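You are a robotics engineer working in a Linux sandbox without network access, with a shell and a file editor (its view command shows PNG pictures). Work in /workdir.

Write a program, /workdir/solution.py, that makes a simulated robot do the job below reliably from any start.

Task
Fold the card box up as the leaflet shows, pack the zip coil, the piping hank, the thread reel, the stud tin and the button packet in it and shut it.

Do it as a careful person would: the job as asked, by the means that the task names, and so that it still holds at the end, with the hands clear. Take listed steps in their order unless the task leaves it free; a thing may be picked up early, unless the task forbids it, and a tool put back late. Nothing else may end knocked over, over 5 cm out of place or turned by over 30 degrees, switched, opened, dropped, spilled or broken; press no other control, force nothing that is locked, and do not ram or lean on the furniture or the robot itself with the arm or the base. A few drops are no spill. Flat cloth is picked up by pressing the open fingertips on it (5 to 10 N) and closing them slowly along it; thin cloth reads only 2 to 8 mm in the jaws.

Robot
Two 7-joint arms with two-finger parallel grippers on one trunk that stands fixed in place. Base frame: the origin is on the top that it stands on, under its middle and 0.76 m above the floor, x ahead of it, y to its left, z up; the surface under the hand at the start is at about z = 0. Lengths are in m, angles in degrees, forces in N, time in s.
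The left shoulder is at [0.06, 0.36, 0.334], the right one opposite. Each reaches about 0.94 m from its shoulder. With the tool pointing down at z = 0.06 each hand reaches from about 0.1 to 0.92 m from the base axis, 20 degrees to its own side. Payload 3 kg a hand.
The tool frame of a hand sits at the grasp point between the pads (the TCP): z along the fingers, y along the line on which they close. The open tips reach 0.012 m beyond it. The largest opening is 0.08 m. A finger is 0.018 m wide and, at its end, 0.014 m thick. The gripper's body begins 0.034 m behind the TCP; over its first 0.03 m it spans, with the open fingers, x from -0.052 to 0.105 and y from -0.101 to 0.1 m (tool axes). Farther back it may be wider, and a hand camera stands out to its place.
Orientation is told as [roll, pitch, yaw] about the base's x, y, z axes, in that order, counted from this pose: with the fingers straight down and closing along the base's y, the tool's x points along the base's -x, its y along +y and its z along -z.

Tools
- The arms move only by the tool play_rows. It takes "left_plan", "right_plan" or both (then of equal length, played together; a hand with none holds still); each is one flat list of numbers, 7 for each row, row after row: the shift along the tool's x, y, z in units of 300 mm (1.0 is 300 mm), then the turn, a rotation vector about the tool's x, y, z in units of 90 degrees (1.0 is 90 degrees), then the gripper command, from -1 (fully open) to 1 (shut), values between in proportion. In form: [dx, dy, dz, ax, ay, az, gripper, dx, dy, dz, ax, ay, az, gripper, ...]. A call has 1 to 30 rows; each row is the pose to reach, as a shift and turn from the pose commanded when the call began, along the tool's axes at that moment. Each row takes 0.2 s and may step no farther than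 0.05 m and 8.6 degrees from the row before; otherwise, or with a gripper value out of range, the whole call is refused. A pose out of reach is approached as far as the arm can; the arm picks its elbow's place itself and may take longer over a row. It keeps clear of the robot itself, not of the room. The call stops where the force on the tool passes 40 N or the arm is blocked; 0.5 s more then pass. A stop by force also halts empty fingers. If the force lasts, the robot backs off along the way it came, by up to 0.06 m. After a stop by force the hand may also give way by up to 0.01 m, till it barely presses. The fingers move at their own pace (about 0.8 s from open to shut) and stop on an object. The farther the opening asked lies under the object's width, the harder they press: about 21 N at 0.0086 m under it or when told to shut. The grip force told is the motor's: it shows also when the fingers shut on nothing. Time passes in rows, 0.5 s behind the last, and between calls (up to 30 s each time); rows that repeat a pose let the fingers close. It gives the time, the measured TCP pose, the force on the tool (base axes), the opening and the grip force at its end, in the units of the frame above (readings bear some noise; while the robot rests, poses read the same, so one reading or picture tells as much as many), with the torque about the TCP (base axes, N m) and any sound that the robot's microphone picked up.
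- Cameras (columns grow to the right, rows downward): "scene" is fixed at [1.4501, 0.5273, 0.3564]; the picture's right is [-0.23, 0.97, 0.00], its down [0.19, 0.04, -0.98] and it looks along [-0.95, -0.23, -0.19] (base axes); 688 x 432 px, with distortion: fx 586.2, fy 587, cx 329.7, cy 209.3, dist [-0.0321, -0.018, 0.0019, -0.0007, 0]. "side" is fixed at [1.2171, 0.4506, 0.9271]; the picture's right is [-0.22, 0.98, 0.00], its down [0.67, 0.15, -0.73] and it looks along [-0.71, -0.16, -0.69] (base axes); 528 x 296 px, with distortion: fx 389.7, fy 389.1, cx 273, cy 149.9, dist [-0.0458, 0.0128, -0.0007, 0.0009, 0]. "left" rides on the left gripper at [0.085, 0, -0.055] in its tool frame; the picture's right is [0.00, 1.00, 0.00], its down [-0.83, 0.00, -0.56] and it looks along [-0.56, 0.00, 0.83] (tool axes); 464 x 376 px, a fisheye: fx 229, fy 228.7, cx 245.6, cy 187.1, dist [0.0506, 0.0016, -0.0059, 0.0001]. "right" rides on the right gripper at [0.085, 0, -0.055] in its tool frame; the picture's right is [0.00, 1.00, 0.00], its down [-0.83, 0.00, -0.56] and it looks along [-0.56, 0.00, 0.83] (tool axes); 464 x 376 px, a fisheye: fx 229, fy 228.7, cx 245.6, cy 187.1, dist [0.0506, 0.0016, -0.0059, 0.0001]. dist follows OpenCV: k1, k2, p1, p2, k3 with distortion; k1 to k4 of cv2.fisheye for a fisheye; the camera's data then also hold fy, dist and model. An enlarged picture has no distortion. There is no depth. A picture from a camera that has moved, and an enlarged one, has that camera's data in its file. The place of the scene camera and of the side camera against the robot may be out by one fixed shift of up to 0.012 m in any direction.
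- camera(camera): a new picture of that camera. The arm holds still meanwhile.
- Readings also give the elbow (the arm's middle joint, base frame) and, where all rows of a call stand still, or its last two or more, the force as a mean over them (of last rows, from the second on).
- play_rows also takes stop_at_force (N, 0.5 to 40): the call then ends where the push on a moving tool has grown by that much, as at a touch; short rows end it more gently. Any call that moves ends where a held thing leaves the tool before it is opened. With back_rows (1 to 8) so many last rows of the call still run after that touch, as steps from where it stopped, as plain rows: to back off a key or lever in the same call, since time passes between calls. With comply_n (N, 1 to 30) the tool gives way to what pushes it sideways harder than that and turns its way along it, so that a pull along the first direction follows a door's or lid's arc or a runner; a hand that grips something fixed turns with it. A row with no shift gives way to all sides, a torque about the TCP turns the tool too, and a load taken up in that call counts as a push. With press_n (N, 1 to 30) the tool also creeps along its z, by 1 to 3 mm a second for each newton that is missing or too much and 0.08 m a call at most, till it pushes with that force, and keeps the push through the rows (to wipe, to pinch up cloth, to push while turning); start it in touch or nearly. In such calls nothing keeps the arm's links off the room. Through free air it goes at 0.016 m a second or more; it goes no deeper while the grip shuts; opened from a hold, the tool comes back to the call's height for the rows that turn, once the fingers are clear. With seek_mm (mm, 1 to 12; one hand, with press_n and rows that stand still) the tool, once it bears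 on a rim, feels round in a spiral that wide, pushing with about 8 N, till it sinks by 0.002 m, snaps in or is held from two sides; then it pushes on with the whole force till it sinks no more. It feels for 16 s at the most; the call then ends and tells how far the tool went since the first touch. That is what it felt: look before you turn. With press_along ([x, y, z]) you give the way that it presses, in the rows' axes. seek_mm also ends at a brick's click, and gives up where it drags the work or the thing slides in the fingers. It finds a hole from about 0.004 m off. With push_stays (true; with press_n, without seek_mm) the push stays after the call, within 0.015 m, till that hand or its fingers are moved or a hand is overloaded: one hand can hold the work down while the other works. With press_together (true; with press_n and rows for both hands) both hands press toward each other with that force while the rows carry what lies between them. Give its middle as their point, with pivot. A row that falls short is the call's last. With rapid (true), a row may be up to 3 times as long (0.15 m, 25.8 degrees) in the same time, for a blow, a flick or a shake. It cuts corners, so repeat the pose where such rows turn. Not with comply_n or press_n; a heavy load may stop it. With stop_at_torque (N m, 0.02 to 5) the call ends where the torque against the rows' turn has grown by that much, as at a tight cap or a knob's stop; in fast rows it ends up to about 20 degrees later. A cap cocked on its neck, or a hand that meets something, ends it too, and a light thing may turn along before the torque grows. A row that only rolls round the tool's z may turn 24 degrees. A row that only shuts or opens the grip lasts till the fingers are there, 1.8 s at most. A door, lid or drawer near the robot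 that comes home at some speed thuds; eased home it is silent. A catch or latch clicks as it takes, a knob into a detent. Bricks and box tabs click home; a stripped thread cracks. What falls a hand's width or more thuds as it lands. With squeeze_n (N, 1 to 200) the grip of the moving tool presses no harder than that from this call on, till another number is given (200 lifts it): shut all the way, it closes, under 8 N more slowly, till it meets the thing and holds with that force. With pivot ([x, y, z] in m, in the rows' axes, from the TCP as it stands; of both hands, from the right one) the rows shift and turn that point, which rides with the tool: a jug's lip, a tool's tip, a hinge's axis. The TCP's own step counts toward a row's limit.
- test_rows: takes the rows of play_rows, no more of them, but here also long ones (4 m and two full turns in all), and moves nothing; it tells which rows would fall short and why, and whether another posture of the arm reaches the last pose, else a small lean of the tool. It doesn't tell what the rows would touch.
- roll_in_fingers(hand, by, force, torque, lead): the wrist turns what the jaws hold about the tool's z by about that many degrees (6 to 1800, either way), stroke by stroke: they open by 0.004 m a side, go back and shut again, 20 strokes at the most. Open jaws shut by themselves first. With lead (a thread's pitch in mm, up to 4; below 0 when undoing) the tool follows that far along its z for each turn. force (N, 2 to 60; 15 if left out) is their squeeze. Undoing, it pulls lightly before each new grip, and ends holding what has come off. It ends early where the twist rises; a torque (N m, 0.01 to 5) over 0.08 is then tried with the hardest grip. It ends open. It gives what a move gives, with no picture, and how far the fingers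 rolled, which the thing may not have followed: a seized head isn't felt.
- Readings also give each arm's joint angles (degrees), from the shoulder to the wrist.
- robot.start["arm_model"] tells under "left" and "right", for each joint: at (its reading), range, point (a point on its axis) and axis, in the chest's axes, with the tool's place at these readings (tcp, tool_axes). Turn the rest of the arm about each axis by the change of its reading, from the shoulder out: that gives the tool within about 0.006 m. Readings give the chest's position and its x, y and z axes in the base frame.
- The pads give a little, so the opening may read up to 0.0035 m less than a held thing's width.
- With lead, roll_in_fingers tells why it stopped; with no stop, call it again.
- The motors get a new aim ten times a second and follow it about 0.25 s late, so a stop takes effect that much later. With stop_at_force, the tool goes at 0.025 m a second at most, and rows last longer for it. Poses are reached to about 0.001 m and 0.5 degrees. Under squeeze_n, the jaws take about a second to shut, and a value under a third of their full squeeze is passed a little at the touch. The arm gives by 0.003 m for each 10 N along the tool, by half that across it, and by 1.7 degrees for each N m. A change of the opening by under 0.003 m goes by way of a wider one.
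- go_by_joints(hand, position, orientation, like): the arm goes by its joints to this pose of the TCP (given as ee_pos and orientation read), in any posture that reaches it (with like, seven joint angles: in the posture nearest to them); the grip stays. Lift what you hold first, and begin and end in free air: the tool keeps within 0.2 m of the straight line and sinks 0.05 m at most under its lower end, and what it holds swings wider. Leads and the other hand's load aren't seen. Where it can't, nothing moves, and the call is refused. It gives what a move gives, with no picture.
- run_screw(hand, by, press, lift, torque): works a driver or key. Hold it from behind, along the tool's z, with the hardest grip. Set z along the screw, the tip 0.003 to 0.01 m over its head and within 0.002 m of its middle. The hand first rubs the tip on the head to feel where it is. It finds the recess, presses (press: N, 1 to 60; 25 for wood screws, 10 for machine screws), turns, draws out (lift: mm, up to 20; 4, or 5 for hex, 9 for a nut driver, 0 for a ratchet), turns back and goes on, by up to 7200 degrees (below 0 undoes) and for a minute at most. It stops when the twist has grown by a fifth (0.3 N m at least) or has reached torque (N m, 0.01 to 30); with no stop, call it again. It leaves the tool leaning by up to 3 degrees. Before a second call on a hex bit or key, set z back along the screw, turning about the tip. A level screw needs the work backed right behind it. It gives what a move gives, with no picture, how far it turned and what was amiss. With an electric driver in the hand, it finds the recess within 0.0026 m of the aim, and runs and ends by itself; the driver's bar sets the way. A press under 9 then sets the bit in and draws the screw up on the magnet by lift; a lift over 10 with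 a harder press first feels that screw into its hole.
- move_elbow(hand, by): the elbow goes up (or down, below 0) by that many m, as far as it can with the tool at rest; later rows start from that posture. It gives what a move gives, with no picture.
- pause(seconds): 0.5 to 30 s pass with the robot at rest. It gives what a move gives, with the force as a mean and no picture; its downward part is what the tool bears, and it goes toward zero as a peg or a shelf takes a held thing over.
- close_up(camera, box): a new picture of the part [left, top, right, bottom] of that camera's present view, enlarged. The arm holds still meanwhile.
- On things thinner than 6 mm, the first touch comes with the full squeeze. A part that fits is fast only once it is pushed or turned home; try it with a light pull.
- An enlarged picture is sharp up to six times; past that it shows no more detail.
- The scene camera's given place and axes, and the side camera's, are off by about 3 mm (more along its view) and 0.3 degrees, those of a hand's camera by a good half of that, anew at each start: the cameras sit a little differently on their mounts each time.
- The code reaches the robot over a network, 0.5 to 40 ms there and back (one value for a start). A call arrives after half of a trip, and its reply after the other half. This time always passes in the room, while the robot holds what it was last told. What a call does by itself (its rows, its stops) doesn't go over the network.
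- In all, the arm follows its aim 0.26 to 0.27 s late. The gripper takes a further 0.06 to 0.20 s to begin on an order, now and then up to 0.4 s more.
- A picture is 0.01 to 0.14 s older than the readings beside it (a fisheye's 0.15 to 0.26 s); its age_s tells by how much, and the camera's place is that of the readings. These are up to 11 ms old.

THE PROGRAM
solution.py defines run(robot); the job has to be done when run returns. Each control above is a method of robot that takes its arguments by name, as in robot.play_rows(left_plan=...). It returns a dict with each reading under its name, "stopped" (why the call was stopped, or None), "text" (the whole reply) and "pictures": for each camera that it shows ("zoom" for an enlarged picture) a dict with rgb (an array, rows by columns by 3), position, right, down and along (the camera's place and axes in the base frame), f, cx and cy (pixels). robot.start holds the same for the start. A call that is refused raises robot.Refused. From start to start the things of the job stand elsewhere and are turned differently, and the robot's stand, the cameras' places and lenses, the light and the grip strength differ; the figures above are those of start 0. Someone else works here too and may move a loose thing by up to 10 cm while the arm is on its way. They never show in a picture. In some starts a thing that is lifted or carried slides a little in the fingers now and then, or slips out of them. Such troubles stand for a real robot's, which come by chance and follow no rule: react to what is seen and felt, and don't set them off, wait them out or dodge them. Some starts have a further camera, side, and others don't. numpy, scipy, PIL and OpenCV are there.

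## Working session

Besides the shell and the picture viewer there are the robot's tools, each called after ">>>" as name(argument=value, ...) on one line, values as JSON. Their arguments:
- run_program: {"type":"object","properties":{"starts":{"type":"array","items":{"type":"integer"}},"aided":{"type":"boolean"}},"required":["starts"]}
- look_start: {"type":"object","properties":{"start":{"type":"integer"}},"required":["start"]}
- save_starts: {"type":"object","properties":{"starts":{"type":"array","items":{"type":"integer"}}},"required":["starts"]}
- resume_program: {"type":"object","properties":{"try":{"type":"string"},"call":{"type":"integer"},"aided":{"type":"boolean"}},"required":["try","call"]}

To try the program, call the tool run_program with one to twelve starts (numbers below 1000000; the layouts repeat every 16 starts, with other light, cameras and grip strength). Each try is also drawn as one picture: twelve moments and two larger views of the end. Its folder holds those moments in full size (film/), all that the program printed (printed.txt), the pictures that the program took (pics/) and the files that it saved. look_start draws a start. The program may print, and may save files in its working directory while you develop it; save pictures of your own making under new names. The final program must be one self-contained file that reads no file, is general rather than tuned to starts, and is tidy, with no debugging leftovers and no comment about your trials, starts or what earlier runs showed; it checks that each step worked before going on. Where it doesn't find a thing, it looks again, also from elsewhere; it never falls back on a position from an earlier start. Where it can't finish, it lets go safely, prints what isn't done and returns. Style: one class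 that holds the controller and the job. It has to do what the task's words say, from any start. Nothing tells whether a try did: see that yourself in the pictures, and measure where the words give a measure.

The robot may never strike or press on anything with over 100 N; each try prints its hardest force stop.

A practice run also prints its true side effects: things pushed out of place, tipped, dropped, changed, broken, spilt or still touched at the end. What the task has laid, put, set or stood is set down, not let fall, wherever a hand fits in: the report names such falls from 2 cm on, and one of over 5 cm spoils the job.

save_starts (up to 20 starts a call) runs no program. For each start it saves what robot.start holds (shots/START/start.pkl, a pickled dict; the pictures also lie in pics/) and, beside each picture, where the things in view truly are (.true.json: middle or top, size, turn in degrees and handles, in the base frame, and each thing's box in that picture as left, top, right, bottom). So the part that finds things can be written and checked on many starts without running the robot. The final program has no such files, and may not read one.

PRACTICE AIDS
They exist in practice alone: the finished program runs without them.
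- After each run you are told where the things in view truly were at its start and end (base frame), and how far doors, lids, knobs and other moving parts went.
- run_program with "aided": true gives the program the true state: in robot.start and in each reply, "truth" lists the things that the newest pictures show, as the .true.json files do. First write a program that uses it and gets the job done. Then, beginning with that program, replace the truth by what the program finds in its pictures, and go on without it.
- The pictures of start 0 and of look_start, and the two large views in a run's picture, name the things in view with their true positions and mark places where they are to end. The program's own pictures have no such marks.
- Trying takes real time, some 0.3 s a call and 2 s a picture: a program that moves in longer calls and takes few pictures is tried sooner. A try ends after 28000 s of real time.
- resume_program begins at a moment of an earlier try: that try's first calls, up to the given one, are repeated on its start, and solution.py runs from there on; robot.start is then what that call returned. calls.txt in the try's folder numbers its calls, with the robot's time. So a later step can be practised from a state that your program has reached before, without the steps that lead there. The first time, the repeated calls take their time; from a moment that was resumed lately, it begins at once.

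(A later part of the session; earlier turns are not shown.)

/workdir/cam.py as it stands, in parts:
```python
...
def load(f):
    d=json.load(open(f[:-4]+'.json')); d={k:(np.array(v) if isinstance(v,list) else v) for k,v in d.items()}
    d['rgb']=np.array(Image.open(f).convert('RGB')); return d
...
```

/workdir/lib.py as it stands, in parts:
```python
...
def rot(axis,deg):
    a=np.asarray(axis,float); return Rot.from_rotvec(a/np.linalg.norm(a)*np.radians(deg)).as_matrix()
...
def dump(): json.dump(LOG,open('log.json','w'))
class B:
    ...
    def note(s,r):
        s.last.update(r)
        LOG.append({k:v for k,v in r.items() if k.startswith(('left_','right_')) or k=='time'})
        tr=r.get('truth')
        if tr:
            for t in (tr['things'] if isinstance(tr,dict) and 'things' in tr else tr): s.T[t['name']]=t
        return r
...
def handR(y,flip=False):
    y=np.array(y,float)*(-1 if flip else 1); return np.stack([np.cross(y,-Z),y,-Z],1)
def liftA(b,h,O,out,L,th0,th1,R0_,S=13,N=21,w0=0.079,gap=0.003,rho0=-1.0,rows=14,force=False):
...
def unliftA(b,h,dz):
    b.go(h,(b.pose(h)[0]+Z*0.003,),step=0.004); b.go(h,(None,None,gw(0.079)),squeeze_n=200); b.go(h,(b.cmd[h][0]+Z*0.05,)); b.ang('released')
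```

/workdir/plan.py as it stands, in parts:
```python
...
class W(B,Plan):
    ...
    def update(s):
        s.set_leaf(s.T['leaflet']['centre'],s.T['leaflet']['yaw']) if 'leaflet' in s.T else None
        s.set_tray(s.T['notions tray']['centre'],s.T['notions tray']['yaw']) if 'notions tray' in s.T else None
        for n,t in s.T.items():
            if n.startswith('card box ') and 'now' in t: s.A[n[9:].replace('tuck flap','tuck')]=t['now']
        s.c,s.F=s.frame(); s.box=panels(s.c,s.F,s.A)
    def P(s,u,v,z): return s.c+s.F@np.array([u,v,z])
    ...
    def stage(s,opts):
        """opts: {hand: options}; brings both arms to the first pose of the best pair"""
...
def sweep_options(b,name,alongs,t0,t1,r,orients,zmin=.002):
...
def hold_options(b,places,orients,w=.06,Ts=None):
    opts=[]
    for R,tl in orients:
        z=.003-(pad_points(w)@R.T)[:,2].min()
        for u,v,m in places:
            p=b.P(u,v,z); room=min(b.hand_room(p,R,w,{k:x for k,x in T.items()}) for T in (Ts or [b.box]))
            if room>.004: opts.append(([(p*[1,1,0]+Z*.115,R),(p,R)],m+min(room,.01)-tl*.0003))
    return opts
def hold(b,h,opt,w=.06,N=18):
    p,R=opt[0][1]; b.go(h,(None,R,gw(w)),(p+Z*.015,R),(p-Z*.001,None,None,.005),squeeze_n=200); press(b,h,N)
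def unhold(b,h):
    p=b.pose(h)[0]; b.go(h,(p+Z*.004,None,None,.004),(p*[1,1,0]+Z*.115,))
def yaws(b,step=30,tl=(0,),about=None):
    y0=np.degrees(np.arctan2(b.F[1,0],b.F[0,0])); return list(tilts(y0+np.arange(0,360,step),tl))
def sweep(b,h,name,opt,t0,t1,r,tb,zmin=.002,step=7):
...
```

```bash
cd /workdir; cat kin.py lib.py
```

```text
import numpy as np
from scipy.spatial.transform import Rotation as Rot
DA=[0,0,0,.0825,-.0825,0,.088]; DD=[.333,0,.316,0,.384,0,0]; AL=np.radians([0,-90,90,90,-90,90,90])
SG={'left':-1,'right':1}
BASE={'left':np.array([.06,.36,.001]),'right':np.array([.06,-.36,.001])}
def lims(h):
    lo=np.radians([-164,-99,-164,-174,-164,1,-209 if h=='right' else -119]); hi=np.radians([164,99,164,-6,164,213,119 if h=='right' else 209]); return lo,hi
def a2q(h,a): s=SG[h]; return np.radians([s*a[0],a[1],s*a[2],-a[3],s*a[4],180-a[5],s*a[6]])
def q2a(h,q): s=SG[h]; d=np.degrees(q); return [s*d[0],d[1],s*d[2],-d[3],s*d[4],180-d[5],s*d[6]]
def frames(h,q):
    q=np.asarray(q); T=np.broadcast_to(np.eye(4),q.shape[:-1]+(4,4)).copy(); T[...,:3,3]=BASE[h]; out=[]
    for i in range(7):
        c,s,ca,sa=np.cos(q[...,i]),np.sin(q[...,i]),np.cos(AL[i]),np.sin(AL[i])
        M=np.zeros(q.shape[:-1]+(4,4)); M[...,3,3]=1
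        M[...,0,0]=c;M[...,0,1]=-s;M[...,0,3]=DA[i]
        M[...,1,0]=s*ca;M[...,1,1]=c*ca;M[...,1,2]=-sa;M[...,1,3]=-sa*DD[i]
        M[...,2,0]=s*sa;M[...,2,1]=c*sa;M[...,2,2]=ca;M[...,2,3]=ca*DD[i]
        T=T@M; out.append(T)
    out.append(T@np.array([[-1,0,0,0],[0,-1,0,0],[0,0,1,.207],[0,0,0,1.]]))
    return np.stack(out,-3)
def jac(h,q):
    T=frames(h,q); z=T[:7,:3,2]; return T[7],np.vstack([np.cross(z,T[7,:3,3]-T[:7,:3,3]).T,z.T])
def ik_all(h,p,R,step=3.0):
    lo,hi=lims(h); q7=np.arange(lo[6],hi[6],np.radians(step)); x7,y7,z7=-R[:,0],-R[:,1],R[:,2]
    c7,s7=np.cos(q7)[:,None],np.sin(q7)[:,None]; x6=c7*x7-s7*y7; z6=s7*x7+c7*y7; y6=-z7
    V=BASE[h]+[0,0,.333]-(p-.207*z7-.088*x6); L=np.linalg.norm(V,axis=1); a,b=np.hypot(.316,.0825),np.hypot(.384,.0825)
    out=[]
    with np.errstate(invalid='ignore'):
        q4=np.arccos((a*a+b*b-L*L)/(2*a*b))+np.arctan2(.316,.0825)+np.arctan2(.384,.0825)-2*np.pi
        th=np.arctan2(.0825,.384)+np.arccos((L*L+b*b-a*a)/(2*L*b))
        vx,vy=(V*x6).sum(1),V@y6; d=np.arccos(-L*np.cos(th)/np.hypot(vx,vy))
        for e in (1,-1):
            q6=(np.arctan2(vx,vy)+e*d+0.5)%(2*np.pi)-0.5; c6,s6=np.cos(q6)[:,None],np.sin(q6)[:,None]
            z5=s6*x6+c6*y6; x5=c6*x6-s6*y6; x4=V-(V*z5).sum(1)[:,None]*z5; x4/=np.linalg.norm(x4,axis=1)[:,None]; z4=np.cross(x4,z5)
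            q5=np.arctan2(-(x5*z4).sum(1),(x5*x4).sum(1)); c4,s4=np.cos(q4)[:,None],np.sin(q4)[:,None]
            x3=c4*x4-s4*z5; z3=s4*x4+c4*z5
            for f in (1,-1):
                q2=f*np.arccos(z3[:,2]); q1=np.arctan2(f*z3[:,1],f*z3[:,0])
                z2=np.stack([-np.sin(q1),np.cos(q1),0*q1],1); x2=np.cross(z2,z3)
                q3=np.arctan2((x3*z2).sum(1),(x3*x2).sum(1))
                out.append(np.stack([q1,q2,q3,q4,q5,q6,q7],1))
    Q=np.vstack(out); return Q[((Q>lo)&(Q<hi)).all(1)]
SPH=[(0,0,-.08,0,.055),(0,0,-.03,0,.06),(0,0,0,-.12,.06),(0,0,0,-.17,.06),
 (1,0,0,.03,.055),(1,0,0,.08,.055),(1,0,-.06,.03,.055),(1,0,-.12,0,.055),(1,0,-.17,0,.055),
 (2,0,0,-.06,.05),(2,0,0,-.1,.06),(2,.08,.06,0,.052),(2,.08,.02,0,.052),
 (3,0,0,.02,.052),(3,0,0,.06,.052),(3,-.08,.095,0,.055),(3,-.08,.06,0,.052),
 (4,0,.03,0,.05),(4,0,.082,0,.05),(4,0,0,-.22,.052),(4,0,.052,-.18,.04),(4,0,.08,-.14,.032),(4,0,.087,-.10,.032),(4,0,.093,-.055,.034),
 (5,0,0,.009,.05),(5,.088,.035,0,.045),(5,.088,0,0,.045),(5,.088,-.03,0,.045),(6,0,0,.08,.045)]
SPH+=[(7,0,y,z,.028) for y in (-.078,-.04,0,.04,.078) for z in (-.055,-.08)]+[(7,.085,0,-.06,.024),(7,.055,0,-.085,.022),(7,-.034,0,-.055,.021)]
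SPH=np.array(SPH); LK=SPH[:,0].astype(int); SR=SPH[:,4]; SP=np.c_[SPH[:,1:4],np.ones(len(SPH))]
def spheres(h,q): return np.einsum('...nij,nj->...ni',frames(h,q)[...,LK,:3,:],SP)
def follow(h,q,p,R,W=None,n=30):
    lo,hi=lims(h); q=q.copy()
    for i in range(n):
        T,J=jac(h,q); e=np.r_[p-T[:3,3],Rot.from_matrix(R@T[:3,:3].T).as_rotvec()]
        if np.abs(e).max()<1e-4: break
        w=np.ones(7) if W is None else W
        q=np.clip(q+w*(J.T@np.linalg.solve((J*w)@J.T+1e-5*np.eye(6),e)),lo,hi)
    return q,np.abs(e).max()
if __name__=='__main__':
    import pickle,time
    s=pickle.load(open('shots/0/start.pkl','rb'))
    for h in SG:
        q=a2q(h,s[h+'_joint angles']); T=frames(h,q)[7]; print(T.round(3))
        t=time.time(); Q=ik_all(h,T[:3,3],T[:3,:3]); print(time.time()-t,len(Q),np.abs(frames(h,Q)[:,7]-T).max(),np.abs(Q-q).sum(1).min())
import numpy as np, time, json
from scipy.spatial.transform import Rotation as Rot
R0=np.diag([-1.,1.,-1.])
def ori2R(o): return Rot.from_euler('xyz',o,degrees=True).as_matrix()@R0
def R2ori(R): return Rot.from_matrix(R@R0).as_euler('xyz',degrees=True)
def rot(axis,deg):
    a=np.asarray(axis,float); return Rot.from_rotvec(a/np.linalg.norm(a)*np.radians(deg)).as_matrix()
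LOG=[]
def dump(): json.dump(LOG,open('log.json','w'))
class B:
    def __init__(s,robot):
        s.r=robot; s.last=dict(robot.start); s.cmd={}; s.g={}; s.T={}
        for h in ('left','right'):
            s.sync(h); s.g[h]=1-2*min(0.08,s.last[h+'_grip_width'])/0.08
        s.note(robot.start)
    def note(s,r):
        s.last.update(r)
        LOG.append({k:v for k,v in r.items() if k.startswith(('left_','right_')) or k=='time'})
        tr=r.get('truth')
        if tr:
            for t in (tr['things'] if isinstance(tr,dict) and 'things' in tr else tr): s.T[t['name']]=t
        return r
    def pose(s,h): return np.array(s.last[h+'_ee_pos']),ori2R(s.last[h+'_orientation'])
    def sync(s,h): s.cmd[h]=s.pose(h)
    def play(s,paths,**kw):
        n=max(len(p) for p in paths.values())
        for i in range(0,n,30):
            a={}; end={}
            for h,p in paths.items():
                p=list(p)+[p[-1]]*(n-len(p)); p=p[i:i+30]; p0,R=s.cmd[h]; rows=[]
                for q,Q,g in p:
                    rows+=list(R.T@(q-p0)/0.3)+list(Rot.from_matrix(R.T@Q).as_rotvec()/(np.pi/2))+[g]
                a[h+'_plan']=[float(x) for x in rows]; end[h]=p[-1]
            r=s.note(s.r.play_rows(**a,**kw))
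            for h in paths:
                s.g[h]=end[h][2]
                if r['stopped'] or 'out of reach' in r['text'] or 'press_n' in kw or 'comply_n' in kw: s.sync(h)
                else: s.cmd[h]=(np.array(end[h][0]),end[h][1])
            for l in r['text'].split('\n'):
                if 'out of reach' in l or 'heard' in l or 'sound' in l: print('!!',l[:200])
            if r['stopped']: print('STOP',r['stopped'][:90]); break
        return r
    def path(s,h,wps,step=0.04,turn=8.0):
        p,R=s.cmd[h]; g=s.g[h]; out=[]
        for w in wps:
            q=p if w[0] is None else np.array(w[0],float); Q=R if len(w)<2 or w[1] is None else w[1]
            if len(w)>2 and w[2] is not None: g=w[2]
            st=w[3] if len(w)>3 else step
            rv=Rot.from_matrix(R.T@Q).as_rotvec()
            n=max(1,int(np.ceil(max(np.linalg.norm(q-p)/st,np.degrees(np.linalg.norm(rv))/turn))))
            for k in range(1,n+1): out.append((p+(q-p)*k/n,R@Rot.from_rotvec(rv*k/n).as_matrix(),g))
            p,R=q,Q
        return out
    def go(s,h,*wps,step=0.04,**kw): return s.play({h:s.path(h,wps,step)},**kw)
    def show(s,h,tag='',q=False):
        L=s.last; print(tag,h[0],'p',L[h+'_ee_pos'],'o',L[h+'_orientation'],'F',L[h+'_force'],'w',L[h+'_grip_width'],L[h+'_grasp_force'],*(('q',L[h+'_joint angles']) if q else ()))
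    def ang(s,tag=''):
        b=s.T['card box']; print(tag,'box',b['centre'],b['yaw'],b['tilt'],{n[9:]:t['now'] for n,t in s.T.items() if n.startswith('card box') and 'now' in t and abs(t['now'])>0.5})
    def frame(s):
        b=s.T['card box']; return np.array([b['centre'][0],b['centre'][1],0.]),rot([0,0,1],b['yaw']-90)
    def test(s,h,*wps):
        p0,R=s.cmd[h]; rows=[]
        for q,Q in wps:
            rows+=list(R.T@(np.array(q)-p0)/0.3)+list(Rot.from_matrix(R.T@Q).as_rotvec()/(np.pi/2))+[s.g[h]]
        return s.r.test_rows(**{h+'_plan':[float(x) for x in rows]})
def gw(w): return 1-2*w/0.08
def short(r): return ' | '.join(l for l in r['text'].split('\n') if not l.startswith(('left_','right_','chest','time')))
def yawR(d): return rot([0,0,1],d)@R0
def press(b,h,N,k=2500.):
    for i in range(4):
        f=b.last[h+'_force'][2]
        if abs(f-N)<2: break
        b.go(h,(b.cmd[h][0]-[0,0,np.clip((N-f)/k,-0.006,0.006)],),step=0.002)
def moment(b,h,pt,ax):
    L=b.last; return float((np.array(L[h+'_torque'])+np.cross(np.array(L[h+'_ee_pos'])-pt,L[h+'_force']))@ax)

Z=np.array([0,0,1.])
def handR(y,flip=False):
    y=np.array(y,float)*(-1 if flip else 1); return np.stack([np.cross(y,-Z),y,-Z],1)
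def liftA(b,h,O,out,L,th0,th1,R0_,S=13,N=21,w0=0.079,gap=0.003,rho0=-1.0,rows=14,force=False):
    ax=np.cross(out,Z); t=np.radians(th0); s0=L*np.cos(t)+0.0015*np.sin(t)+gap-w0-0.014
    def pose(s,rho,w,dz=0):
        r=np.radians(rho); e=out*np.cos(r)+Z*np.sin(r); n=Z*np.cos(r)-out*np.sin(r)
        return O+out*s+Z*(0.003+dz)+(w/2+0.014)*e+0.0123*n,rot(ax,rho)@R0_
    def rep(tag):
        p,R=b.pose(h); Lr=b.last; print(' ',tag,'s %.1f z %.1f rho %.1f'%((p-O)@out*1e3,p[2]*1e3,np.degrees(np.arcsin(R[:,2]@out))),'Fs %.1f Fz %.1f T %.2f'%(np.array(Lr[h+'_force'])@out,Lr[h+'_force'][2],np.array(Lr[h+'_torque'])@ax),'w',Lr[h+'_grip_width'],Lr[h+'_grasp_force'])
    p,R=pose(s0,rho0,w0)
    b.go(h,(p+Z*0.06,R,gw(w0)),(p+Z*0.012,None,None,0.012),(p-Z*0.001,None,None,0.004))
    press(b,h,N); rep('pressed')
    b.play({h:[(b.cmd[h][0],R,gw(0.05))]*4},squeeze_n=S); rep('closed')
    w1=b.last[h+'_grip_width']; pc=b.cmd[h][0]
    s1=L*np.cos(t)+0.0015*np.sin(t)-w1-0.014; E=lambda t:np.array([L*np.cos(t)+0.0015*np.sin(t)-s1,0.0015+L*np.sin(t)-0.003])
    e0=E(t); de=e0@[-np.sin(np.radians(-1.8)),np.cos(np.radians(-1.8))]; off=pc-pose(s1,rho0,w1)[0]
    path=[]
    for th in np.linspace(th0,th1,rows+1)[1:]:
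        e=E(np.radians(th)); n=np.linalg.norm(e); rho=np.degrees(np.arctan2(e[1],e[0])-np.arcsin(de/n)); w=np.sqrt(n*n-de*de)-0.014
        q,Q=pose(s1,min(rho,34),w); path.append((q+off-Z*0.0015,rot(ax,1.5)@Q,gw(0.04)))
    for i in range(0,rows,7):
        b.play({h:path[i:i+7]},**(dict(press_n=N,press_along=list(b.cmd[h][1].T@-Z)) if force else {})); rep('rolled'); b.ang()
    return -0.01 if not force else 0
def unliftA(b,h,dz):
    b.go(h,(b.pose(h)[0]+Z*0.003,),step=0.004); b.go(h,(None,None,gw(0.079)),squeeze_n=200); b.go(h,(b.cmd[h][0]+Z*0.05,)); b.ang('released')
```

```bash
cd /workdir; cat plan.py e.py; cat last.sh mk.sh fake.py
```

```text
from kin import *
from lib import *
# name: parent, hinge point (u,v), outward direction, outline (mm)
def rect(u0,u1,v0,v1): return [(u0,v0),(u1,v0),(u1,v1),(u0,v1)]
PAN={'floor':(None,(0,0),(1,0),rect(-86.5,86.5,-101.5,101.5)),
 'front wall':('floor',(86.5,0),(1,0),rect(86.5,139.5,-103,103)),'wall top':('front wall',(139.5,0),(1,0),rect(139.5,146.5,-99,99)),
 'inner wall':('wall top',(146.5,0),(1,0),rect(146.5,197.5,-98,98)),'back wall':('floor',(-86.5,0),(-1,0),rect(-139.5,-86.5,-103,103)),
 'lid':('back wall',(-139.5,0),(-1,0),rect(-304,-139.5,-96,96)),'tuck':('lid',(-304,0),(-1,0),[(-304,-93),(-304,93),(-353,82),(-353,-82)])}
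for sg,n in ((1,'right'),(-1,'left')):
    PAN[n+' side']=('floor',(0,101.5*sg),(0,sg),rect(-83.5,83.5,101.5*sg,154.5*sg))
    PAN[n+' lid wing']=('lid',(-222,96*sg),(0,sg),[(-146,96*sg),(-299,96*sg),(-281,143.5*sg),(-195,143.5*sg)])
    for e,m in ((1,'front'),(-1,'back')):
        PAN[f'{n} {m} ear']=(n+' side',(83.5*e,128.7*sg),(e,0),[(83.5*e,104.5*sg),(143*e,104.5*sg),(143*e,143*sg),(124*e,153*sg),(83.5*e,153*sg)])
def panels(c,F,A):
    T={}
    for n,(par,hp,o,_) in PAN.items():
        if par is None: T[n]=(F,c); continue
        Q=rot(np.cross([*o,0],Z),A.get(n,0)); H=np.array([*hp,1.5])/1e3; R,t=T[par]; T[n]=(R@Q,t+R@(H-Q@H))
    return T
PBOX={n:(np.r_[np.min(p[3],0),0]/1e3,np.r_[np.max(p[3],0),3]/1e3) for n,p in PAN.items()}
def boxdist(P,R,t,lo,hi):
    L=(P-t)@R; D=np.maximum(lo-L,L-hi); return np.linalg.norm(np.maximum(D,0),axis=-1)+np.minimum(D.max(-1),0)
def hand_points():
    P=[]
    for y in np.linspace(-.1,.1,26):
        for x,z in ((-.019,-.0345),(-.01,-.0345),(0,-.0345),(.01,-.0345),(.019,-.0345),(-.023,-.046),(.023,-.046),(-.026,-.06),(.026,-.06),(-.027,-.08),(.027,-.08),(-.028,-.105),(.028,-.105)): P.append((x,y,z))
    for y in (-.101,.101):
        for z in (-.046,-.06,-.08,-.1): P.append((0,y,z))
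    for y in (-.016,0,.016):
        for x,z in ((-.052,-.045),(-.04,-.045),(-.052,-.06),(-.052,-.081),(.075,-.063),(.096,-.049),(.11,-.069),(.06,-.077),(.04,-.087)): P.append((x,y,z))
    return np.array(P)
HP=hand_points()
def finger_points(w): return np.array([(x,s*(w/2+y),z) for s in (1,-1) for x in (-.01,.01) for y,z in ((.019,-.014),(.025,-.024),(.025,-.034))])
TIPS=np.array([(0,s*.047,z,1) for s in (1,0,-1) for z in (0.,-.02)])
ARM=LK>=2; WR=LK>=4; SH=LK<=1
class Plan:
    def __init__(s): s.leaf=None; s.tray=None; s.box=None; s.rng=np.random.default_rng(0)
    def set_leaf(s,centre,yaw):
        a=np.radians(yaw); e=np.array([np.cos(a),np.sin(a),0]); n=np.array([np.sin(a),-np.cos(a),0]); up=Z*np.cos(.52)-n*np.sin(.52)
        s.leaf=(np.stack([e,up,np.cross(e,up)],1),np.array([*centre[:2],0])+n*.0965,np.array([-.21,0,-.004]),np.array([.21,.305,.004]))
    def set_tray(s,centre,yaw): s.tray=(rot(Z,yaw),np.array([*centre[:2],0.]),np.array([-.08,-.135,-.01]),np.array([.08,.135,.033]))
    def fixed(s,h,S):
        """clearance of spheres S (...,n,3) from the table, leaflet, pole, feet and the arm's own shoulder"""
        A=S[...,ARM,:]; r=SR[ARM]
        d=np.minimum((boxdist(A,*s.leaf)-r).min(-1)-.01,(S[...,ARM&(LK<7),2]-SR[ARM&(LK<7)]).min(-1)-.07)
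        d=np.minimum(d,(np.hypot(A[...,0]+.11*A[...,2],A[...,1])-r-np.where(A[...,2]<.16,.055,.025)).min(-1)-.015)
        for b in BASE.values():
            W=S[...,WR,:]-b; d=np.minimum(d,(np.sqrt(W[...,0]**2+W[...,1]**2+np.maximum(W[...,2]-.12,0)**2)-SR[WR]-.068).min(-1)-.02)
        d=np.minimum(d,(A[...,0]-r).min(-1)+.3)
        return np.minimum(d,s.gap(S[...,WR,:],SR[WR],S[...,SH,:],SR[SH])+.012)
    def gap(s,A,ra,Bs,rb):
        D=(A*A).sum(-1)[...,:,None]+(Bs*Bs).sum(-1)[...,None,:]-2*A@np.swapaxes(Bs,-1,-2)
        return (np.sqrt(np.maximum(D,0))-ra[:,None]-rb).min((-1,-2))-.022
    def hand_room(s,p,R,w,T,skip=()):
        P=p+np.vstack([HP,finger_points(w)])@R.T; d=P[:,2].min()-.003
        for n,(Q,t) in T.items():
            if n not in skip: d=min(d,boxdist(P,Q,t,*PBOX[n]).min())
        return min(d,boxdist(P,*s.tray).min())
    def follow(s,h,Q,p,R):
        lo,hi=lims(h)
        for i in range(4):
            T=frames(h,Q); z=T[:,:7,:3,2]; E=T[:,7]; J=np.concatenate([np.cross(z,E[:,None,:3,3]-T[:,:7,:3,3]),z],2)
            D=R@E[:,:3,:3].transpose(0,2,1); e=np.c_[p-E[:,:3,3],.5*np.stack([D[:,2,1]-D[:,1,2],D[:,0,2]-D[:,2,0],D[:,1,0]-D[:,0,1]],1)]
            Q=Q+(J@np.linalg.solve(J.transpose(0,2,1)@J+1e-4*np.eye(6),e[...,None]))[...,0]
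        return Q,np.abs(e).max(1)
    def postures(s,h,options,other=None,keep=60):
        """options: (poses, merit); returns [(score, option index, joint path, spheres)]"""
        lo,hi=lims(h); Q=[]; I=[]
        for i,(poses,m) in enumerate(options):
            q=ik_all(h,*poses[0][:2],step=5.); q=q[(np.abs(q[:,2])<2.2)&(np.abs(q[:,4])<2.4)&(np.abs(q[:,0])<2.2)]; Q.append(q); I+=[i]*len(q)
        if not I: return []
        Q=np.vstack(Q); I=np.array(I); P=np.array([[w[0] for w in o[0]] for o in options]); R=np.array([[w[1] for w in o[0]] for o in options])
        sc=np.full(len(Q),.035); path=np.zeros((len(Q),0,7))
        for k in range(P.shape[1]):
            if k: Q,e=s.follow(h,Q,P[I,k],R[I,k]); sc=np.where(e>.003,-1,sc)
            S=spheres(h,Q); sc=np.minimum(sc,s.fixed(h,S)); m=np.minimum(Q-lo,hi-Q); m[:,3]=np.minimum(m[:,3]*2,-.6-Q[:,3])
            sc=np.minimum(sc,(m.min(1)-.06)*.15)
            if other is not None: sc=np.minimum(sc,s.gap(S,SR,other[0],other[1]))
            path=np.concatenate([path,Q[:,None]],1); ok=sc>-.012; Q,I,sc,path=Q[ok],I[ok],sc[ok],path[ok]
            if not len(Q): return []
        merit=np.array([o[1] for o in options])[I]-.002*np.abs(path[:,0,2])-.002*np.abs(path[:,0,4])-.0015*np.abs(path[:,0]-s.q[h]).sum(1)
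        out=[]
        for j in np.argsort(-(sc+merit)):
            if all(np.abs(path[j,0]-o[3][0]).max()>.3 for o in out): out.append((sc[j],merit[j],I[j],path[j]))
            if len(out)>=keep: break
        return out
    def trunk(s,h): return BASE[h]+np.array([[0,0,.17],[0,0,.25],[0,0,.333]]),np.full(3,.06)
    def pair(s,optL,optR):
        A=s.postures('left',optL,s.trunk('right'),40); Bb=s.postures('right',optR,s.trunk('left'),40)
        if not A or not Bb: return None
        SA=spheres('left',np.array([a[3] for a in A])); SB=spheres('right',np.array([a[3] for a in Bb])); best=None
        for i in np.argsort([-a[0]-a[1] for a in A]):
            a=A[i]
            if best is not None and a[0]+a[1]+max(x[1] for x in Bb)<best[0]: break
            g=s.gap(SA[i][None,:,None],SR,SB[:,None],SR).min((1,2)); cl=np.minimum(np.minimum(g,a[0]),[x[0] for x in Bb])
            v=cl+a[1]+np.array([x[1] for x in Bb])+np.minimum(cl,0)*5; j=v.argmax()
            if best is None or v[j]>best[0]: best=(v[j],cl[j],a,Bb[j])
        return best
    def free(s,h,Q,qo):
        T=frames(h,Q); S=np.einsum('...nij,nj->...ni',T[...,LK,:3,:],SP); o='left' if h=='right' else 'right'
        d=np.minimum(s.fixed(h,S),s.gap(S,SR,spheres(o,qo),SR))
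        P=np.concatenate([S[:,WR],np.einsum('kij,nj->kni',T[:,7,:3],TIPS)],1); r=np.r_[SR[WR],np.full(len(TIPS),.018)]
        d=np.minimum(d,(P[...,2]-r).min(-1)-.03); d=np.minimum(d,(boxdist(P,*s.leaf)-r).min(-1)-.01)
        for n,(R,t) in s.box.items(): d=np.minimum(d,(boxdist(P,R,t,*PBOX[n])-r).min(-1)-.008)
        return d
    def route(s,h,q0,q1,qo):
        ends=s.free(h,np.array([q0,q1]),qo); lo,hi=lims(h)
        def ok(a,b):
            n=int(np.abs(b-a).max()/.06)+2; Q=a+(b-a)*np.linspace(0,1,n)[:,None]
            need=np.minimum(.012,np.minimum(ends[0]-.002+.03*np.abs(Q-q0).max(1),ends[1]-.002+.03*np.abs(Q-q1).max(1)))
            return (s.free(h,Q,qo)>need).all()
        if ends[1]<-.015: return None
        if ok(q0,q1): return [q1]
        trees=[[(q0,None)],[(q1,None)]]
        for it in range(400):
            A,Bt=trees[it%2],trees[1-it%2]
            x=np.clip(q0+(q1-q0)*s.rng.uniform(-.1,1.1)+s.rng.normal(0,.25+it*.002,7),lo+.1,hi-.1)
            i=np.argmin([np.linalg.norm(x-n[0]) for n in A]); d=x-A[i][0]; x=A[i][0]+d*min(1,.6/np.abs(d).max())
            if not ok(A[i][0],x): continue
            A.append((x,i)); j=np.argmin([np.linalg.norm(x-n[0]) for n in Bt])
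            if ok(x,Bt[j][0]):
                def back(t,k): return [t[k][0]]+(back(t,t[k][1]) if t[k][1] is not None else [])
                path=back(A,len(A)-1)[::-1]+back(Bt,j); path=path[::-1] if it%2 else path; out=[path[0]]; k=0
                while k<len(path)-1:
                    k=next(m for m in range(len(path)-1,k,-1) if m==k+1 or ok(path[k],path[m])); out.append(path[k])
                return out[1:]
        return None
def tilts(yaws,tl=(0,20,35),dirs=range(0,360,45)):
    for y in yaws:
        for t in tl:
            for d in (dirs if t else [0]): yield rot([-np.sin(np.radians(d)),np.cos(np.radians(d)),0],t)@yawR(y),t
class W(B,Plan):
    def __init__(s,robot):
        B.__init__(s,robot); Plan.__init__(s); s.A={}; s.update()
    @property
    def q(s): return {h:a2q(h,s.last[h+'_joint angles']) for h in SG}
    def update(s):
        s.set_leaf(s.T['leaflet']['centre'],s.T['leaflet']['yaw']) if 'leaflet' in s.T else None
        s.set_tray(s.T['notions tray']['centre'],s.T['notions tray']['yaw']) if 'notions tray' in s.T else None
        for n,t in s.T.items():
            if n.startswith('card box ') and 'now' in t: s.A[n[9:].replace('tuck flap','tuck')]=t['now']
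        s.c,s.F=s.frame(); s.box=panels(s.c,s.F,s.A)
    def P(s,u,v,z): return s.c+s.F@np.array([u,v,z])
    def travel(s,h,q1):
        o='left' if h=='right' else 'right'
        if np.abs(q1-s.q[h]).max()<.01: return True
        r=s.route(h,s.q[h],q1,s.q[o])
        if r is None: return False
        for q in r:
            a=s.q[h]; n=1
            while True:
                Tp=frames(h,a+(q-a)*np.linspace(0,1,8*n+1)[:,None])[:,7,:3,3]; k=np.linspace(0,1,9)[:,None]
                if all(np.linalg.norm(Tp[8*i:8*i+9]-(Tp[8*i]*(1-k)+Tp[8*i+8]*k),axis=1).max()<.12 and Tp[8*i:8*i+9,2].min()>min(Tp[8*i,2],Tp[8*i+8,2])-.03 for i in range(n)): break
                n+=1
            for i in range(1,n+1):
                x=a+(q-a)*i/n; T=frames(h,x)[7]
                rep=s.note(s.r.go_by_joints(hand=h,position=list(T[:3,3]),orientation=list(R2ori(T[:3,:3])),like=q2a(h,x))); s.cmd[h]=(T[:3,3],T[:3,:3])
                if rep['stopped']: print('TRAVEL STOP',rep['stopped'][:150]); s.sync(h)
                if np.abs(s.q[h]-x).max()>.15: print('posture off',np.degrees(s.q[h]-x).round())
        return True
    def parks(s,h):
        Qs={'left':[(-20,-35,0,-100,0,75,-20),(30,-35,0,-125,0,95,30),(90,-30,0,-130,0,100,60),(-20,-30,0,-135,0,105,-20)],'right':[(20,-20,0,-125,0,105,0),(40,-10,0,-110,0,100,0)]}[h]
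        return [([(T[:3,3],T[:3,:3])],0.) for T in frames(h,np.radians(Qs))[:,7]]+[([s.cmd[h]],.005)]
    def stage(s,opts):
        """opts: {hand: options}; brings both arms to the first pose of the best pair"""
        t=time.time(); best=s.pair(*[opts[h] if h in opts else s.parks(h) for h in ('left','right')])
        if best is None: raise RuntimeError('no posture')
        goal={'left':best[2][3][0],'right':best[3][3][0]}
        print('stage clear %.3f'%best[1],{h:R2ori(frames(h,q)[7,:3,:3]).round().tolist() for h,q in goal.items()},'%.1fs'%(time.time()-t))
        for h,o in (('left','right'),('right','left')):
            if s.route(h,s.q[h],goal[h],s.q[o]) is not None and s.route(o,s.q[o],goal[o],goal[h]) is not None:
                s.travel(h,goal[h]); s.travel(o,goal[o]); break
        else:
            assert s.travel('right',np.radians((20,-20,0,-125,0,105,0))) and s.travel('left',goal['left']) and s.travel('right',goal['right'])
        return {'left':best[2][2],'right':best[3][2]}
    def solo(s,h,options):
        o='left' if h=='right' else 'right'; r=s.postures(h,options,(spheres(o,s.q[o]),SR),6)
        for a in r:
            if s.travel(h,a[3][0]): print('solo clear %.3f'%a[0],R2ori(s.cmd[h][1]).round()); return a[2]
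        raise RuntimeError('no posture')
def pad_points(w=0.):
    P=[(x,s*(w/2+y),z) for s in (1,-1) for x in np.linspace(-.009,.009,7) for y in np.linspace(0,.0145,6) for z in np.linspace(-.0055,.0123,9) if abs(x)>.0089 or y<1e-6 or y>.0144 or z>.012]
    P+=[(x,s*(w/2+.0145+(-.0055-z)*.55),z) for s in (1,-1) for x in np.linspace(-.0095,.0095,5) for z in np.linspace(-.025,-.007,9)]
    P+=[(x,s*(w/2+y+(-.0055-z)*.55),z) for s in (1,-1) for x in (-.0095,.0095) for y in (.009,) for z in np.linspace(-.025,-.007,9)]
    return np.array(P)
PAD=pad_points()
def hinge(b,name,A=None):
    """point on the crease, its axis, the flat panel's direction and normal, the panel's length"""
    par,hp,o,poly=PAN[name]; R,t=panels(b.c,b.F,{**b.A,**(A or {})})[par]; o=np.array([*o,0.])
    return t+R@(np.array([*hp,1.5])/1e3),R@np.cross(o,Z),R@o,R@Z,((np.array(poly)-hp)@o[:2]).max()/1e3
def touch(H,d,n,L,R,r,zmin=.002,back=0.):
    """TCP position at which the shut fingers touch the panel from behind, their end r from the crease"""
    X=PAD@R.T; tip=R[:,2]*.0123
    for r in np.arange(r,L+.03,.001):
        a=r-tip@d; m=(X@d+a<=L)
        if not m.any(): return None
        p=H+d*a+n*(-.0015-back-(X[m]@n).max())
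        if p[2]+X[:,2].min()>=zmin: return p
def sweep_poses(b,name,R,along,angles,r,zmin=.002,back=0.):
    H,ax,d0,n0,L=hinge(b,name); out=[]
    for t in np.radians(angles):
        out.append(touch(H+ax*along,d0*np.cos(t)+n0*np.sin(t),n0*np.cos(t)-d0*np.sin(t),L,R,r,zmin,back))
    return out
def sweep_options(b,name,alongs,t0,t1,r,orients,zmin=.002):
    opts=[]; keys=np.linspace(t0,t1,5); Ts=[panels(b.c,b.F,{**b.A,name:t}) for t in keys]
    for R,tl in orients:
        for al in alongs:
            P=sweep_poses(b,name,R,al,keys,r,zmin); s0=sweep_poses(b,name,R,al,[t0],r,zmin,.008)[0]
            if s0 is None or any(p is None for p in P): continue
            room=min(b.hand_room(p,R,0,T) for p,T in zip([s0]+P[1:],Ts))
            if room>.003: opts.append(([(s0*[1,1,0]+Z*max(.115,s0[2]+.06),R),(s0,R)]+[(p,R) for p in P[1:]],min(room,.01)-tl*.0003,al))
    return opts
def hold_options(b,places,orients,w=.06,Ts=None):
    opts=[]
    for R,tl in orients:
        z=.003-(pad_points(w)@R.T)[:,2].min()
        for u,v,m in places:
            p=b.P(u,v,z); room=min(b.hand_room(p,R,w,{k:x for k,x in T.items()}) for T in (Ts or [b.box]))
            if room>.004: opts.append(([(p*[1,1,0]+Z*.115,R),(p,R)],m+min(room,.01)-tl*.0003))
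    return opts
def hold(b,h,opt,w=.06,N=18):
    p,R=opt[0][1]; b.go(h,(None,R,gw(w)),(p+Z*.015,R),(p-Z*.001,None,None,.005),squeeze_n=200); press(b,h,N)
def unhold(b,h):
    p=b.pose(h)[0]; b.go(h,(p+Z*.004,None,None,.004),(p*[1,1,0]+Z*.115,))
def yaws(b,step=30,tl=(0,),about=None):
    y0=np.degrees(np.arctan2(b.F[1,0],b.F[0,0])); return list(tilts(y0+np.arange(0,360,step),tl))
def sweep(b,h,name,opt,t0,t1,r,tb,zmin=.002,step=7):
    R=opt[0][0][1]; al=opt[2]
    b.go(h,(None,None,1),(opt[0][1][0]+Z*.02,R),(opt[0][1][0],None,None,.01))
    ang=np.linspace(t0,t1,int((t1-t0)/step)+2)
    for part in np.array_split(ang,3):
        b.play({h:[(p,R,1) for p in sweep_poses(b,name,R,al,part,r,zmin)]}); print('  at %.0f'%part[-1],'F',(b.F.T@b.last[h+'_force']).round(1),end=''); b.ang()
    P=sweep_poses(b,name,R,al,np.linspace(t1,tb,int((t1-tb)/12)+2),r,zmin)
    b.go(h,*[(p,R) for p in P],(P[-1]*[1,1,0]+Z*.115,)); b.ang('rest')
def lift_options(b,O,out,L,th0):
    ax=np.cross(out,Z); opts=[]; s=L*np.cos(np.radians(th0))-0.036
    for flip in (0,1):
        R=handR(out,flip); p=O+out*s
        opts.append(([(p+Z*.075,R),(p+Z*.015,R),(p+Z*.03-out*.012,rot(ax,17)@R),(p+Z*.04-out*.025,rot(ax,35)@R),(p+Z*.09-out*.025,rot(ax,35)@R)],0.))
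    return opts
def run(robot):
    b=W(robot); b.note(robot.camera(camera='side')); b.update()
    h='right'; out=b.F[:,1]; O=b.P(.06,.1015,0); th=b.A['right side']
    o=lift_options(b,O,out,.053,th); R=o[b.stage({h:o})[h]][0][0][1]; b.note(robot.camera(camera='right'))
    unliftA(b,h,liftA(b,h,O,out,0.053,th,58,R))
    for sg,nm,h,o in ((1,'right','left','right'),(-1,'left','right','left')):
        b.update(); name=nm+' side'; th=b.A[name]
        so=sweep_options(b,name,(-.06,0,.06),th,160,.042,yaws(b,30,(0,20)))
        ho=hold_options(b,[(u,-sg*v,0) for u in (-.05,0,.05) for v in (.0,.04)]+[(.11,0,-.005),(-.11,0,-.005)],yaws(b,30))
        print(len(so),len(ho)); k=b.stage({h:so,o:ho}); print('hold at',b.F.T@(ho[k[o]][0][1][0]-b.c),'sweep at',so[k[h]][2])
        hold(b,o,ho[k[o]]); sweep(b,h,name,so[k[h]],th,160,.042,80); robot.camera(camera='scene'); unhold(b,o)
    dump()
#!/bin/bash
ls -d runs/* | tail -1
#!/bin/bash
# kin + lib + experiment -> solution.py
( sed '/^if __name__/,$d' kin.py; cat lib.py; [ -f plan.py ] && sed '/^if __name__/,$d' plan.py | grep -v '^from \(kin\|lib\) import'; cat $1 ) > solution.py
import pickle,json,glob,numpy as np
class Fake:
    class Refused(Exception): pass
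    def __init__(s,i):
        s.start=pickle.load(open(f'shots/{i}/start.pkl','rb')); T={}
        for f in glob.glob(f'shots/{i}/pics/*.true.json'):
            for t in json.load(open(f))['things']: T[t['name']]=t
        s.start['truth']=list(T.values())
    def go_by_joints(s,hand,position,orientation,like): return {'stopped':None,'text':'',hand+'_ee_pos':position,hand+'_orientation':orientation,hand+'_joint angles':like}
```

View /workdir/start0/pics/000_scene.png

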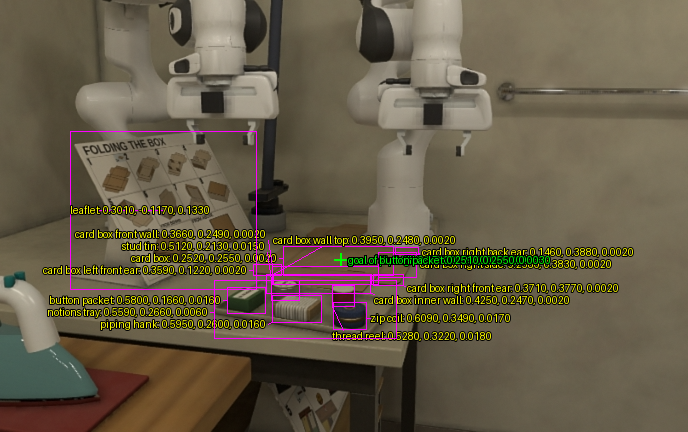

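```bash
cd /workdir; ls runs | tail -5; ls pics w | head -50; python3 -c "
import json
d=json.load(open('shots/7/pics/000_scene.true.json'))
for t in d['things']: print(t)
print([k for k in d])
"
```

```text
022_start0
023_start7
024_start2
024_start7
025_start7
pics:

w:
lay.png
m.png
m0.png
m1.png
o.png
{'name': 'card box', 'centre': [0.264, 0.223, 0.002], 'size': [0.203, 0.173, 0.003], 'yaw': 107.0, 'tilt': 0, 'foot_top_z': [0.0, 0.003], 'box': [261, 184, 376, 241]}
{'name': 'zip coil', 'centre': [0.663, 0.121, 0.017], 'size': [0.05, 0.05, 0.026], 'yaw': 29.0, 'tilt': 0, 'foot_top_z': [0.004, 0.03], 'box': [207, 331, 246, 372]}
{'name': 'card box inside', 'top': [0.263, 0.222, 0.003], 'size': [0.176, 0.136], 'yaw': 107.0}
{'name': 'piping hank', 'centre': [0.619, 0.2, 0.016], 'size': [0.052, 0.066, 0.024], 'yaw': 29.0, 'tilt': 0, 'foot_top_z': [0.004, 0.028], 'box': [260, 309, 314, 353]}
{'name': 'thread reel', 'centre': [0.71, 0.193, 0.018], 'size': [0.038, 0.038, 0.028], 'yaw': 29.0, 'tilt': 0, 'foot_top_z': [0.004, 0.032], 'box': [259, 360, 290, 399]}
{'name': 'stud tin', 'centre': [0.655, 0.288, 0.015], 'size': [0.05, 0.05, 0.022], 'yaw': 29.0, 'tilt': 0, 'foot_top_z': [0.004, 0.026], 'box': [330, 332, 366, 369]}
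{'name': 'button packet', 'centre': [0.573, 0.283, 0.016], 'size': [0.055, 0.04, 0.024], 'yaw': 29.0, 'tilt': 0, 'foot_top_z': [0.004, 0.028], 'box': [325, 289, 365, 330]}
{'name': 'card box right front ear', 'centre': [0.334, 0.378, 0.002], 'handles': [[0.357, 0.381, 0.002]], 'moves': 'turns', 'axis': [0.3, -0.96, 0.0], 'pivot': [0.306, 0.37, 0.002], 'now': -0.0, 'shut_open': [90.0, 0.0], 'box': [377, 220, 407, 241]}
{'name': 'card box left front ear', 'centre': [0.41, 0.134, 0.002], 'handles': [[0.428, 0.15, 0.002]], 'moves': 'turns', 'axis': [0.3, -0.96, 0.0], 'pivot': [0.382, 0.124, 0.002], 'now': -0.0, 'shut_open': [90.0, 0.0], 'box': [248, 240, 279, 264]}
{'name': 'leaflet', 'centre': [0.324, -0.156, 0.133], 'size': [0.42, 0.193, 0.265], 'yaw': 174.0, 'tilt': 0, 'foot_top_z': [0.0, 0.265], 'box': [-22, 104, 207, 300]}
{'name': 'card box inner wall', 'centre': [0.429, 0.274, 0.002], 'handles': [[0.446, 0.279, 0.002]], 'moves': 'turns', 'axis': [0.3, -0.96, 0.0], 'pivot': [0.404, 0.266, 0.002], 'now': -0.0, 'shut_open': [90.0, 0.0], 'box': [282, 241, 394, 278]}
{'name': 'card box wall top', 'centre': [0.401, 0.265, 0.002], 'moves': 'turns', 'axis': [0.3, -0.96, 0.0], 'pivot': [0.398, 0.264, 0.002], 'now': -0.0, 'shut_open': [90.0, 0.0], 'box': [281, 240, 386, 259]}
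{'name': 'card box right side', 'centre': [0.226, 0.345, 0.002], 'moves': 'turns', 'axis': [0.96, 0.3, 0.0], 'pivot': [0.234, 0.319, 0.002], 'now': 0.0, 'shut_open': [90.0, 0.0], 'box': [350, 182, 400, 224]}
{'name': 'card box front wall', 'centre': [0.372, 0.256, 0.002], 'moves': 'turns', 'axis': [0.3, -0.96, 0.0], 'pivot': [0.347, 0.248, 0.002], 'now': -0.0, 'shut_open': [90.0, 0.0], 'box': [274, 225, 387, 259]}
{'name': 'notions tray', 'centre': [0.651, 0.217, 0.006], 'size': [0.16, 0.27, 0.012], 'yaw': 29.0, 'tilt': 0, 'foot_top_z': [0.0, 0.012], 'box': [189, 288, 407, 436]}
{'name': 'card box left side', 'centre': [0.302, 0.1, 0.002], 'moves': 'turns', 'axis': [-0.96, -0.3, 0.0], 'pivot': [0.294, 0.126, 0.002], 'now': 0.0, 'shut_open': [90.0, 0.0], 'box': [236, 197, 274, 246]}
['time_s', 'things']
```

```bash
cd /workdir; cat > e.py <<'EOF'
def lift_options(b,O,out,L,th0):
    ax=np.cross(out,Z); opts=[]; s=L*np.cos(np.radians(th0))-0.036
    for flip in (0,1):
        R=handR(out,flip); p=O+out*s
        opts.append(([(p+Z*.075,R),(p+Z*.015,R),(p+Z*.03-out*.012,rot(ax,17)@R),(p+Z*.04-out*.025,rot(ax,35)@R),(p+Z*.09-out*.025,rot(ax,35)@R)],0.))
    return opts
def look(b,cam='scene'): b.note(b.r.camera(camera=cam)); b.update()
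def run(robot):
    b=W(robot); h='right'
    for sg,nm in ((-1,'left'),(1,'right')):
        for k in range(3):
            look(b); th=b.A[nm+' side']
            if th>17: break
            out=b.F[:,1]*sg; O=b.P(.04,.1015*sg,0)
            o=lift_options(b,O,out,.053,th); R=o[b.stage({h:o})[h]][0][0][1]
            unliftA(b,h,liftA(b,h,O,out,0.053,th,58,R))
    for sg,nm,h,o in ((1,'right','left','right'),(-1,'left','right','left')):
        look(b); name=nm+' side'; th=b.A[name]
        so=sweep_options(b,name,(-.06,0,.06),th,160,.042,yaws(b,30,(0,20)))
        ho=hold_options(b,[(u,-sg*v,0) for u in (-.05,0,.05) for v in (.0,.04)]+[(.11,0,-.005),(-.11,0,-.005)],yaws(b,30))
        print(len(so),len(ho)); k=b.stage({h:so,o:ho}); print('hold at',b.F.T@(ho[k[o]][0][1][0]-b.c),'sweep at',so[k[h]][2])
        hold(b,o,ho[k[o]]); sweep(b,h,name,so[k[h]],th,160,.042,80); look(b); unhold(b,o)
    dump()
EOF
./mk.sh e.py
```

```text
(no output)
```

>>> run_program(starts=[7], aided=true)

```text
start 7: the program crashed; ended at 128 s after 81 calls; force stops 5, the hardest at 40 N; side effects: none; picture: runs/026_start7/film.png
truly, at the start (base frame, m): card box middle [0.264, 0.223, 0.002], turned 107.0 degrees; zip coil middle [0.663, 0.121, 0.017], turned 29.0 degrees; card box inside top [0.263, 0.222, 0.003], turned 107.0 degrees; piping hank middle [0.619, 0.2, 0.016], turned 29.0 degrees; thread reel middle [0.71, 0.193, 0.018], turned 29.0 degrees; stud tin middle [0.655, 0.288, 0.015], turned 29.0 degrees; button packet middle [0.573, 0.283, 0.016], turned 29.0 degrees; card box right front ear middle [0.334, 0.378, 0.002], turned to -0.0 degrees (shut 90.0, open 0.0); card box left front ear middle [0.41, 0.134, 0.002], turned to -0.0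 degrees (shut 90.0, open 0.0); leaflet middle [0.324, -0.156, 0.133], turned 174.0 degrees; card box inner wall middle [0.429, 0.274, 0.002], turned to -0.0 degrees (shut 90.0, open 0.0); card box wall top middle [0.401, 0.265, 0.002], turned to -0.0 degrees (shut 90.0, open 0.0); card box right side middle [0.226, 0.345, 0.002], turned to 0.0 degrees (shut 90.0, open 0.0); card box front wall middle [0.372, 0.256, 0.002], turned to -0.0 degrees (shut 90.0, open 0.0); notions tray middle [0.651, 0.217, 0.006], turned 29.0 degrees; card box left side middle [0.302, 0.1, 0.002], turned to 0.0 degrees (shut 90.0, open 0.0)
truly, at the end (base frame, m): card box middle [0.261, 0.23, 0.002], turned 106.0 degrees; zip coil middle [0.663, 0.121, 0.017], turned 29.0 degrees; card box inside top [0.26, 0.23, 0.003], turned 106.0 degrees; piping hank middle [0.619, 0.2, 0.016], turned 29.0 degrees; thread reel middle [0.71, 0.193, 0.018], turned 29.0 degrees; stud tin middle [0.655, 0.288, 0.015], turned 29.0 degrees; button packet middle [0.573, 0.283, 0.016], turned 29.0 degrees; card box right side middle [0.227, 0.353, 0.01], turned to 17.4 degrees (shut 90.0, open 0.0); card box right front ear middle [0.336, 0.383, 0.01], turned to 0.1 degrees (shut 90.0, open 0.0); card box right back ear middle [0.119, 0.322, 0.009], turned to -0.9 degrees (shut 90.0, open 0.0); card box front wall middle [0.37, 0.261, 0.002], turned to 0.1 degrees (shut 90.0, open 0.0); card box wall top middle [0.399, 0.269, 0.002], turned to 0.0 degrees (shut 90.0, open 0.0); card box inner wall middle [0.427, 0.277, 0.002], turned to 0.0 degrees (shut 90.0, open 0.0); card box back wall middle [0.152, 0.2, 0.002], turned to -0.0 degrees (shut 90.0, open 0.0); card box left side middle [0.295, 0.109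, 0.013], turned to 24.7 degrees (shut 90.0, open 0.0); card box left front ear middle [0.403, 0.14, 0.013], turned to 0.0 degrees (shut 90.0, open 0.0)
truly, parts that move: card box right front ear turns from 90 (shut) to 0 (open) degrees: -0 at the start, -0 to 0.1 on the way, 0.1 at the end; card box left front ear turns from 90 (shut) to 0 (open) degrees: -0 at the start, -0 to -0 on the way, 0 at the end; card box inner wall turns from 90 (shut) to 0 (open) degrees: -0 at the start, -0 to -0 on the way, 0 at the end; card box wall top turns from 90 (shut) to 0 (open) degrees: -0 at the start, -0 to -0 on the way, 0 at the end; card box right side turns from 90 (shut) to 0 (open) degrees: 0 at the start, 0 to 36.6 on the way, 17.4 at the end; card box front wall turns from 90 (shut) to 0 (open) degrees: -0 at the start, -0 to 0.2 on the way, 0.1 at the end; card box left side turns from 90 (shut) to 0 (open) degrees: 0 at the start, 0 to 56.9 on the way, 24.7 at the end; card box left back ear turns from 90 (shut) to 0 (open) degrees: 0 at the start, 0 to 0 on the way, 0 at the end
 25.0}
stage clear 0.009 {'left': [-0.0, -0.0, -0.0], 'right': [-0.0, 0.0, -160.0]} 0.1s
  pressed s 17.1 z 13.9 rho -1.6 Fs -9.9 Fz 20.3 T -0.54 w 0.0796 1.2
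  closed s 18.2 z 13.8 rho -1.4 Fs -0.7 Fz 17.5 T -0.64 w 0.0722 12.2
  rolled s 11.9 z 26.2 rho 15.4 Fs 3.3 Fz 18.8 T -0.85 w 0.0694 13.0
 box [0.261, 0.248, 0.002] 110.0 0 {'right side': 28.9, 'left side': 24.9}
STOP stopped in row 7 (right hand): the force on the tool passed its limit at 40 N (the reading
  rolled s 5.2 z 33.1 rho 25.5 Fs 0.5 Fz 4.3 T -0.14 w 0.0613 0.1
 box [0.261, 0.248, 0.002] 110.0 0 {'right side': 14.1, 'left side': 24.9, 'right back ear': -0.6}
released box [0.261, 0.244, 0.002] 110.0 0 {'right side': 14.1, 'left side': 24.9, 'right back ear': -0.6}
stage clear 0.012 {'left': [-0.0, -0.0, -0.0], 'right': [0.0, 0.0, -160.0]} 0.1s
  pressed s 15.7 z 13.6 rho -1.6 Fs -7.2 Fz 19.3 T -0.49 w 0.0798 2.1
  closed s 19.1 z 14.4 rho -1.3 Fs 4.4 Fz 16.7 T -0.40 w 0.0645 11.7
  rolled s 13.3 z 24.3 rho 13.4 Fs 5.4 Fz 18.5 T -0.54 w 0.0611 13.3
 box [0.262, 0.245, 0.002] 110.0 0 {'right side': 36.6, 'left side': 24.9, 'right back ear': -0.6}
STOP stopped in row 7 (right hand): the force on the tool passed its limit at 40 N (the reading
  rolled s 7.3 z 31.5 rho 23.1 Fs -1.8 Fz 4.8 T -0.18 w 0.0603 0.1
 box [0.261, 0.233, 0.002] 106.0 0 {'right side': 17.4, 'left side': 24.7, 'right back ear': -0.9}
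released box [0.261, 0.23, 0.002] 106.0 0 {'right side': 17.4, 'left side': 24.7, 'right back ear': -0.9}
24 96
Traceback (most recent call last):
  File "solution.py", line 414, in run
    print(len(so),len(ho)); k=b.stage({h:so,o:ho}); print('hold at',b.F.T@(ho[k[o]][0][1][0]-b.c),'sweep at',so[k[h]][2])
                              ~~~~~~~^^^^^^^^^^^^^
  File "solution.py", line 325, in stage
    t=time.time(); best=s.pair(*[opts[h] if h in opts else s.parks(h) for h in ('left','right')])
                        ~~~~~~^^^^^^^^^^^^^^^^^^^^^^^^^^^^^^^^^^^^^^^^^^^^^^^^^^^^^^^^^^^^^^^^^^^
  File "solution.py", line 248, in pair
    A=s.postures('left',optL,s.trunk('right'),40); Bb=s.postures('right',optR,s.trunk('left'),40)
  File "solution.py", line 228, in postures
    for i,(poses,m) in enumerate(options):
          ^^^^^^^^^
ValueError: too many values to unpack (expected 2)
```

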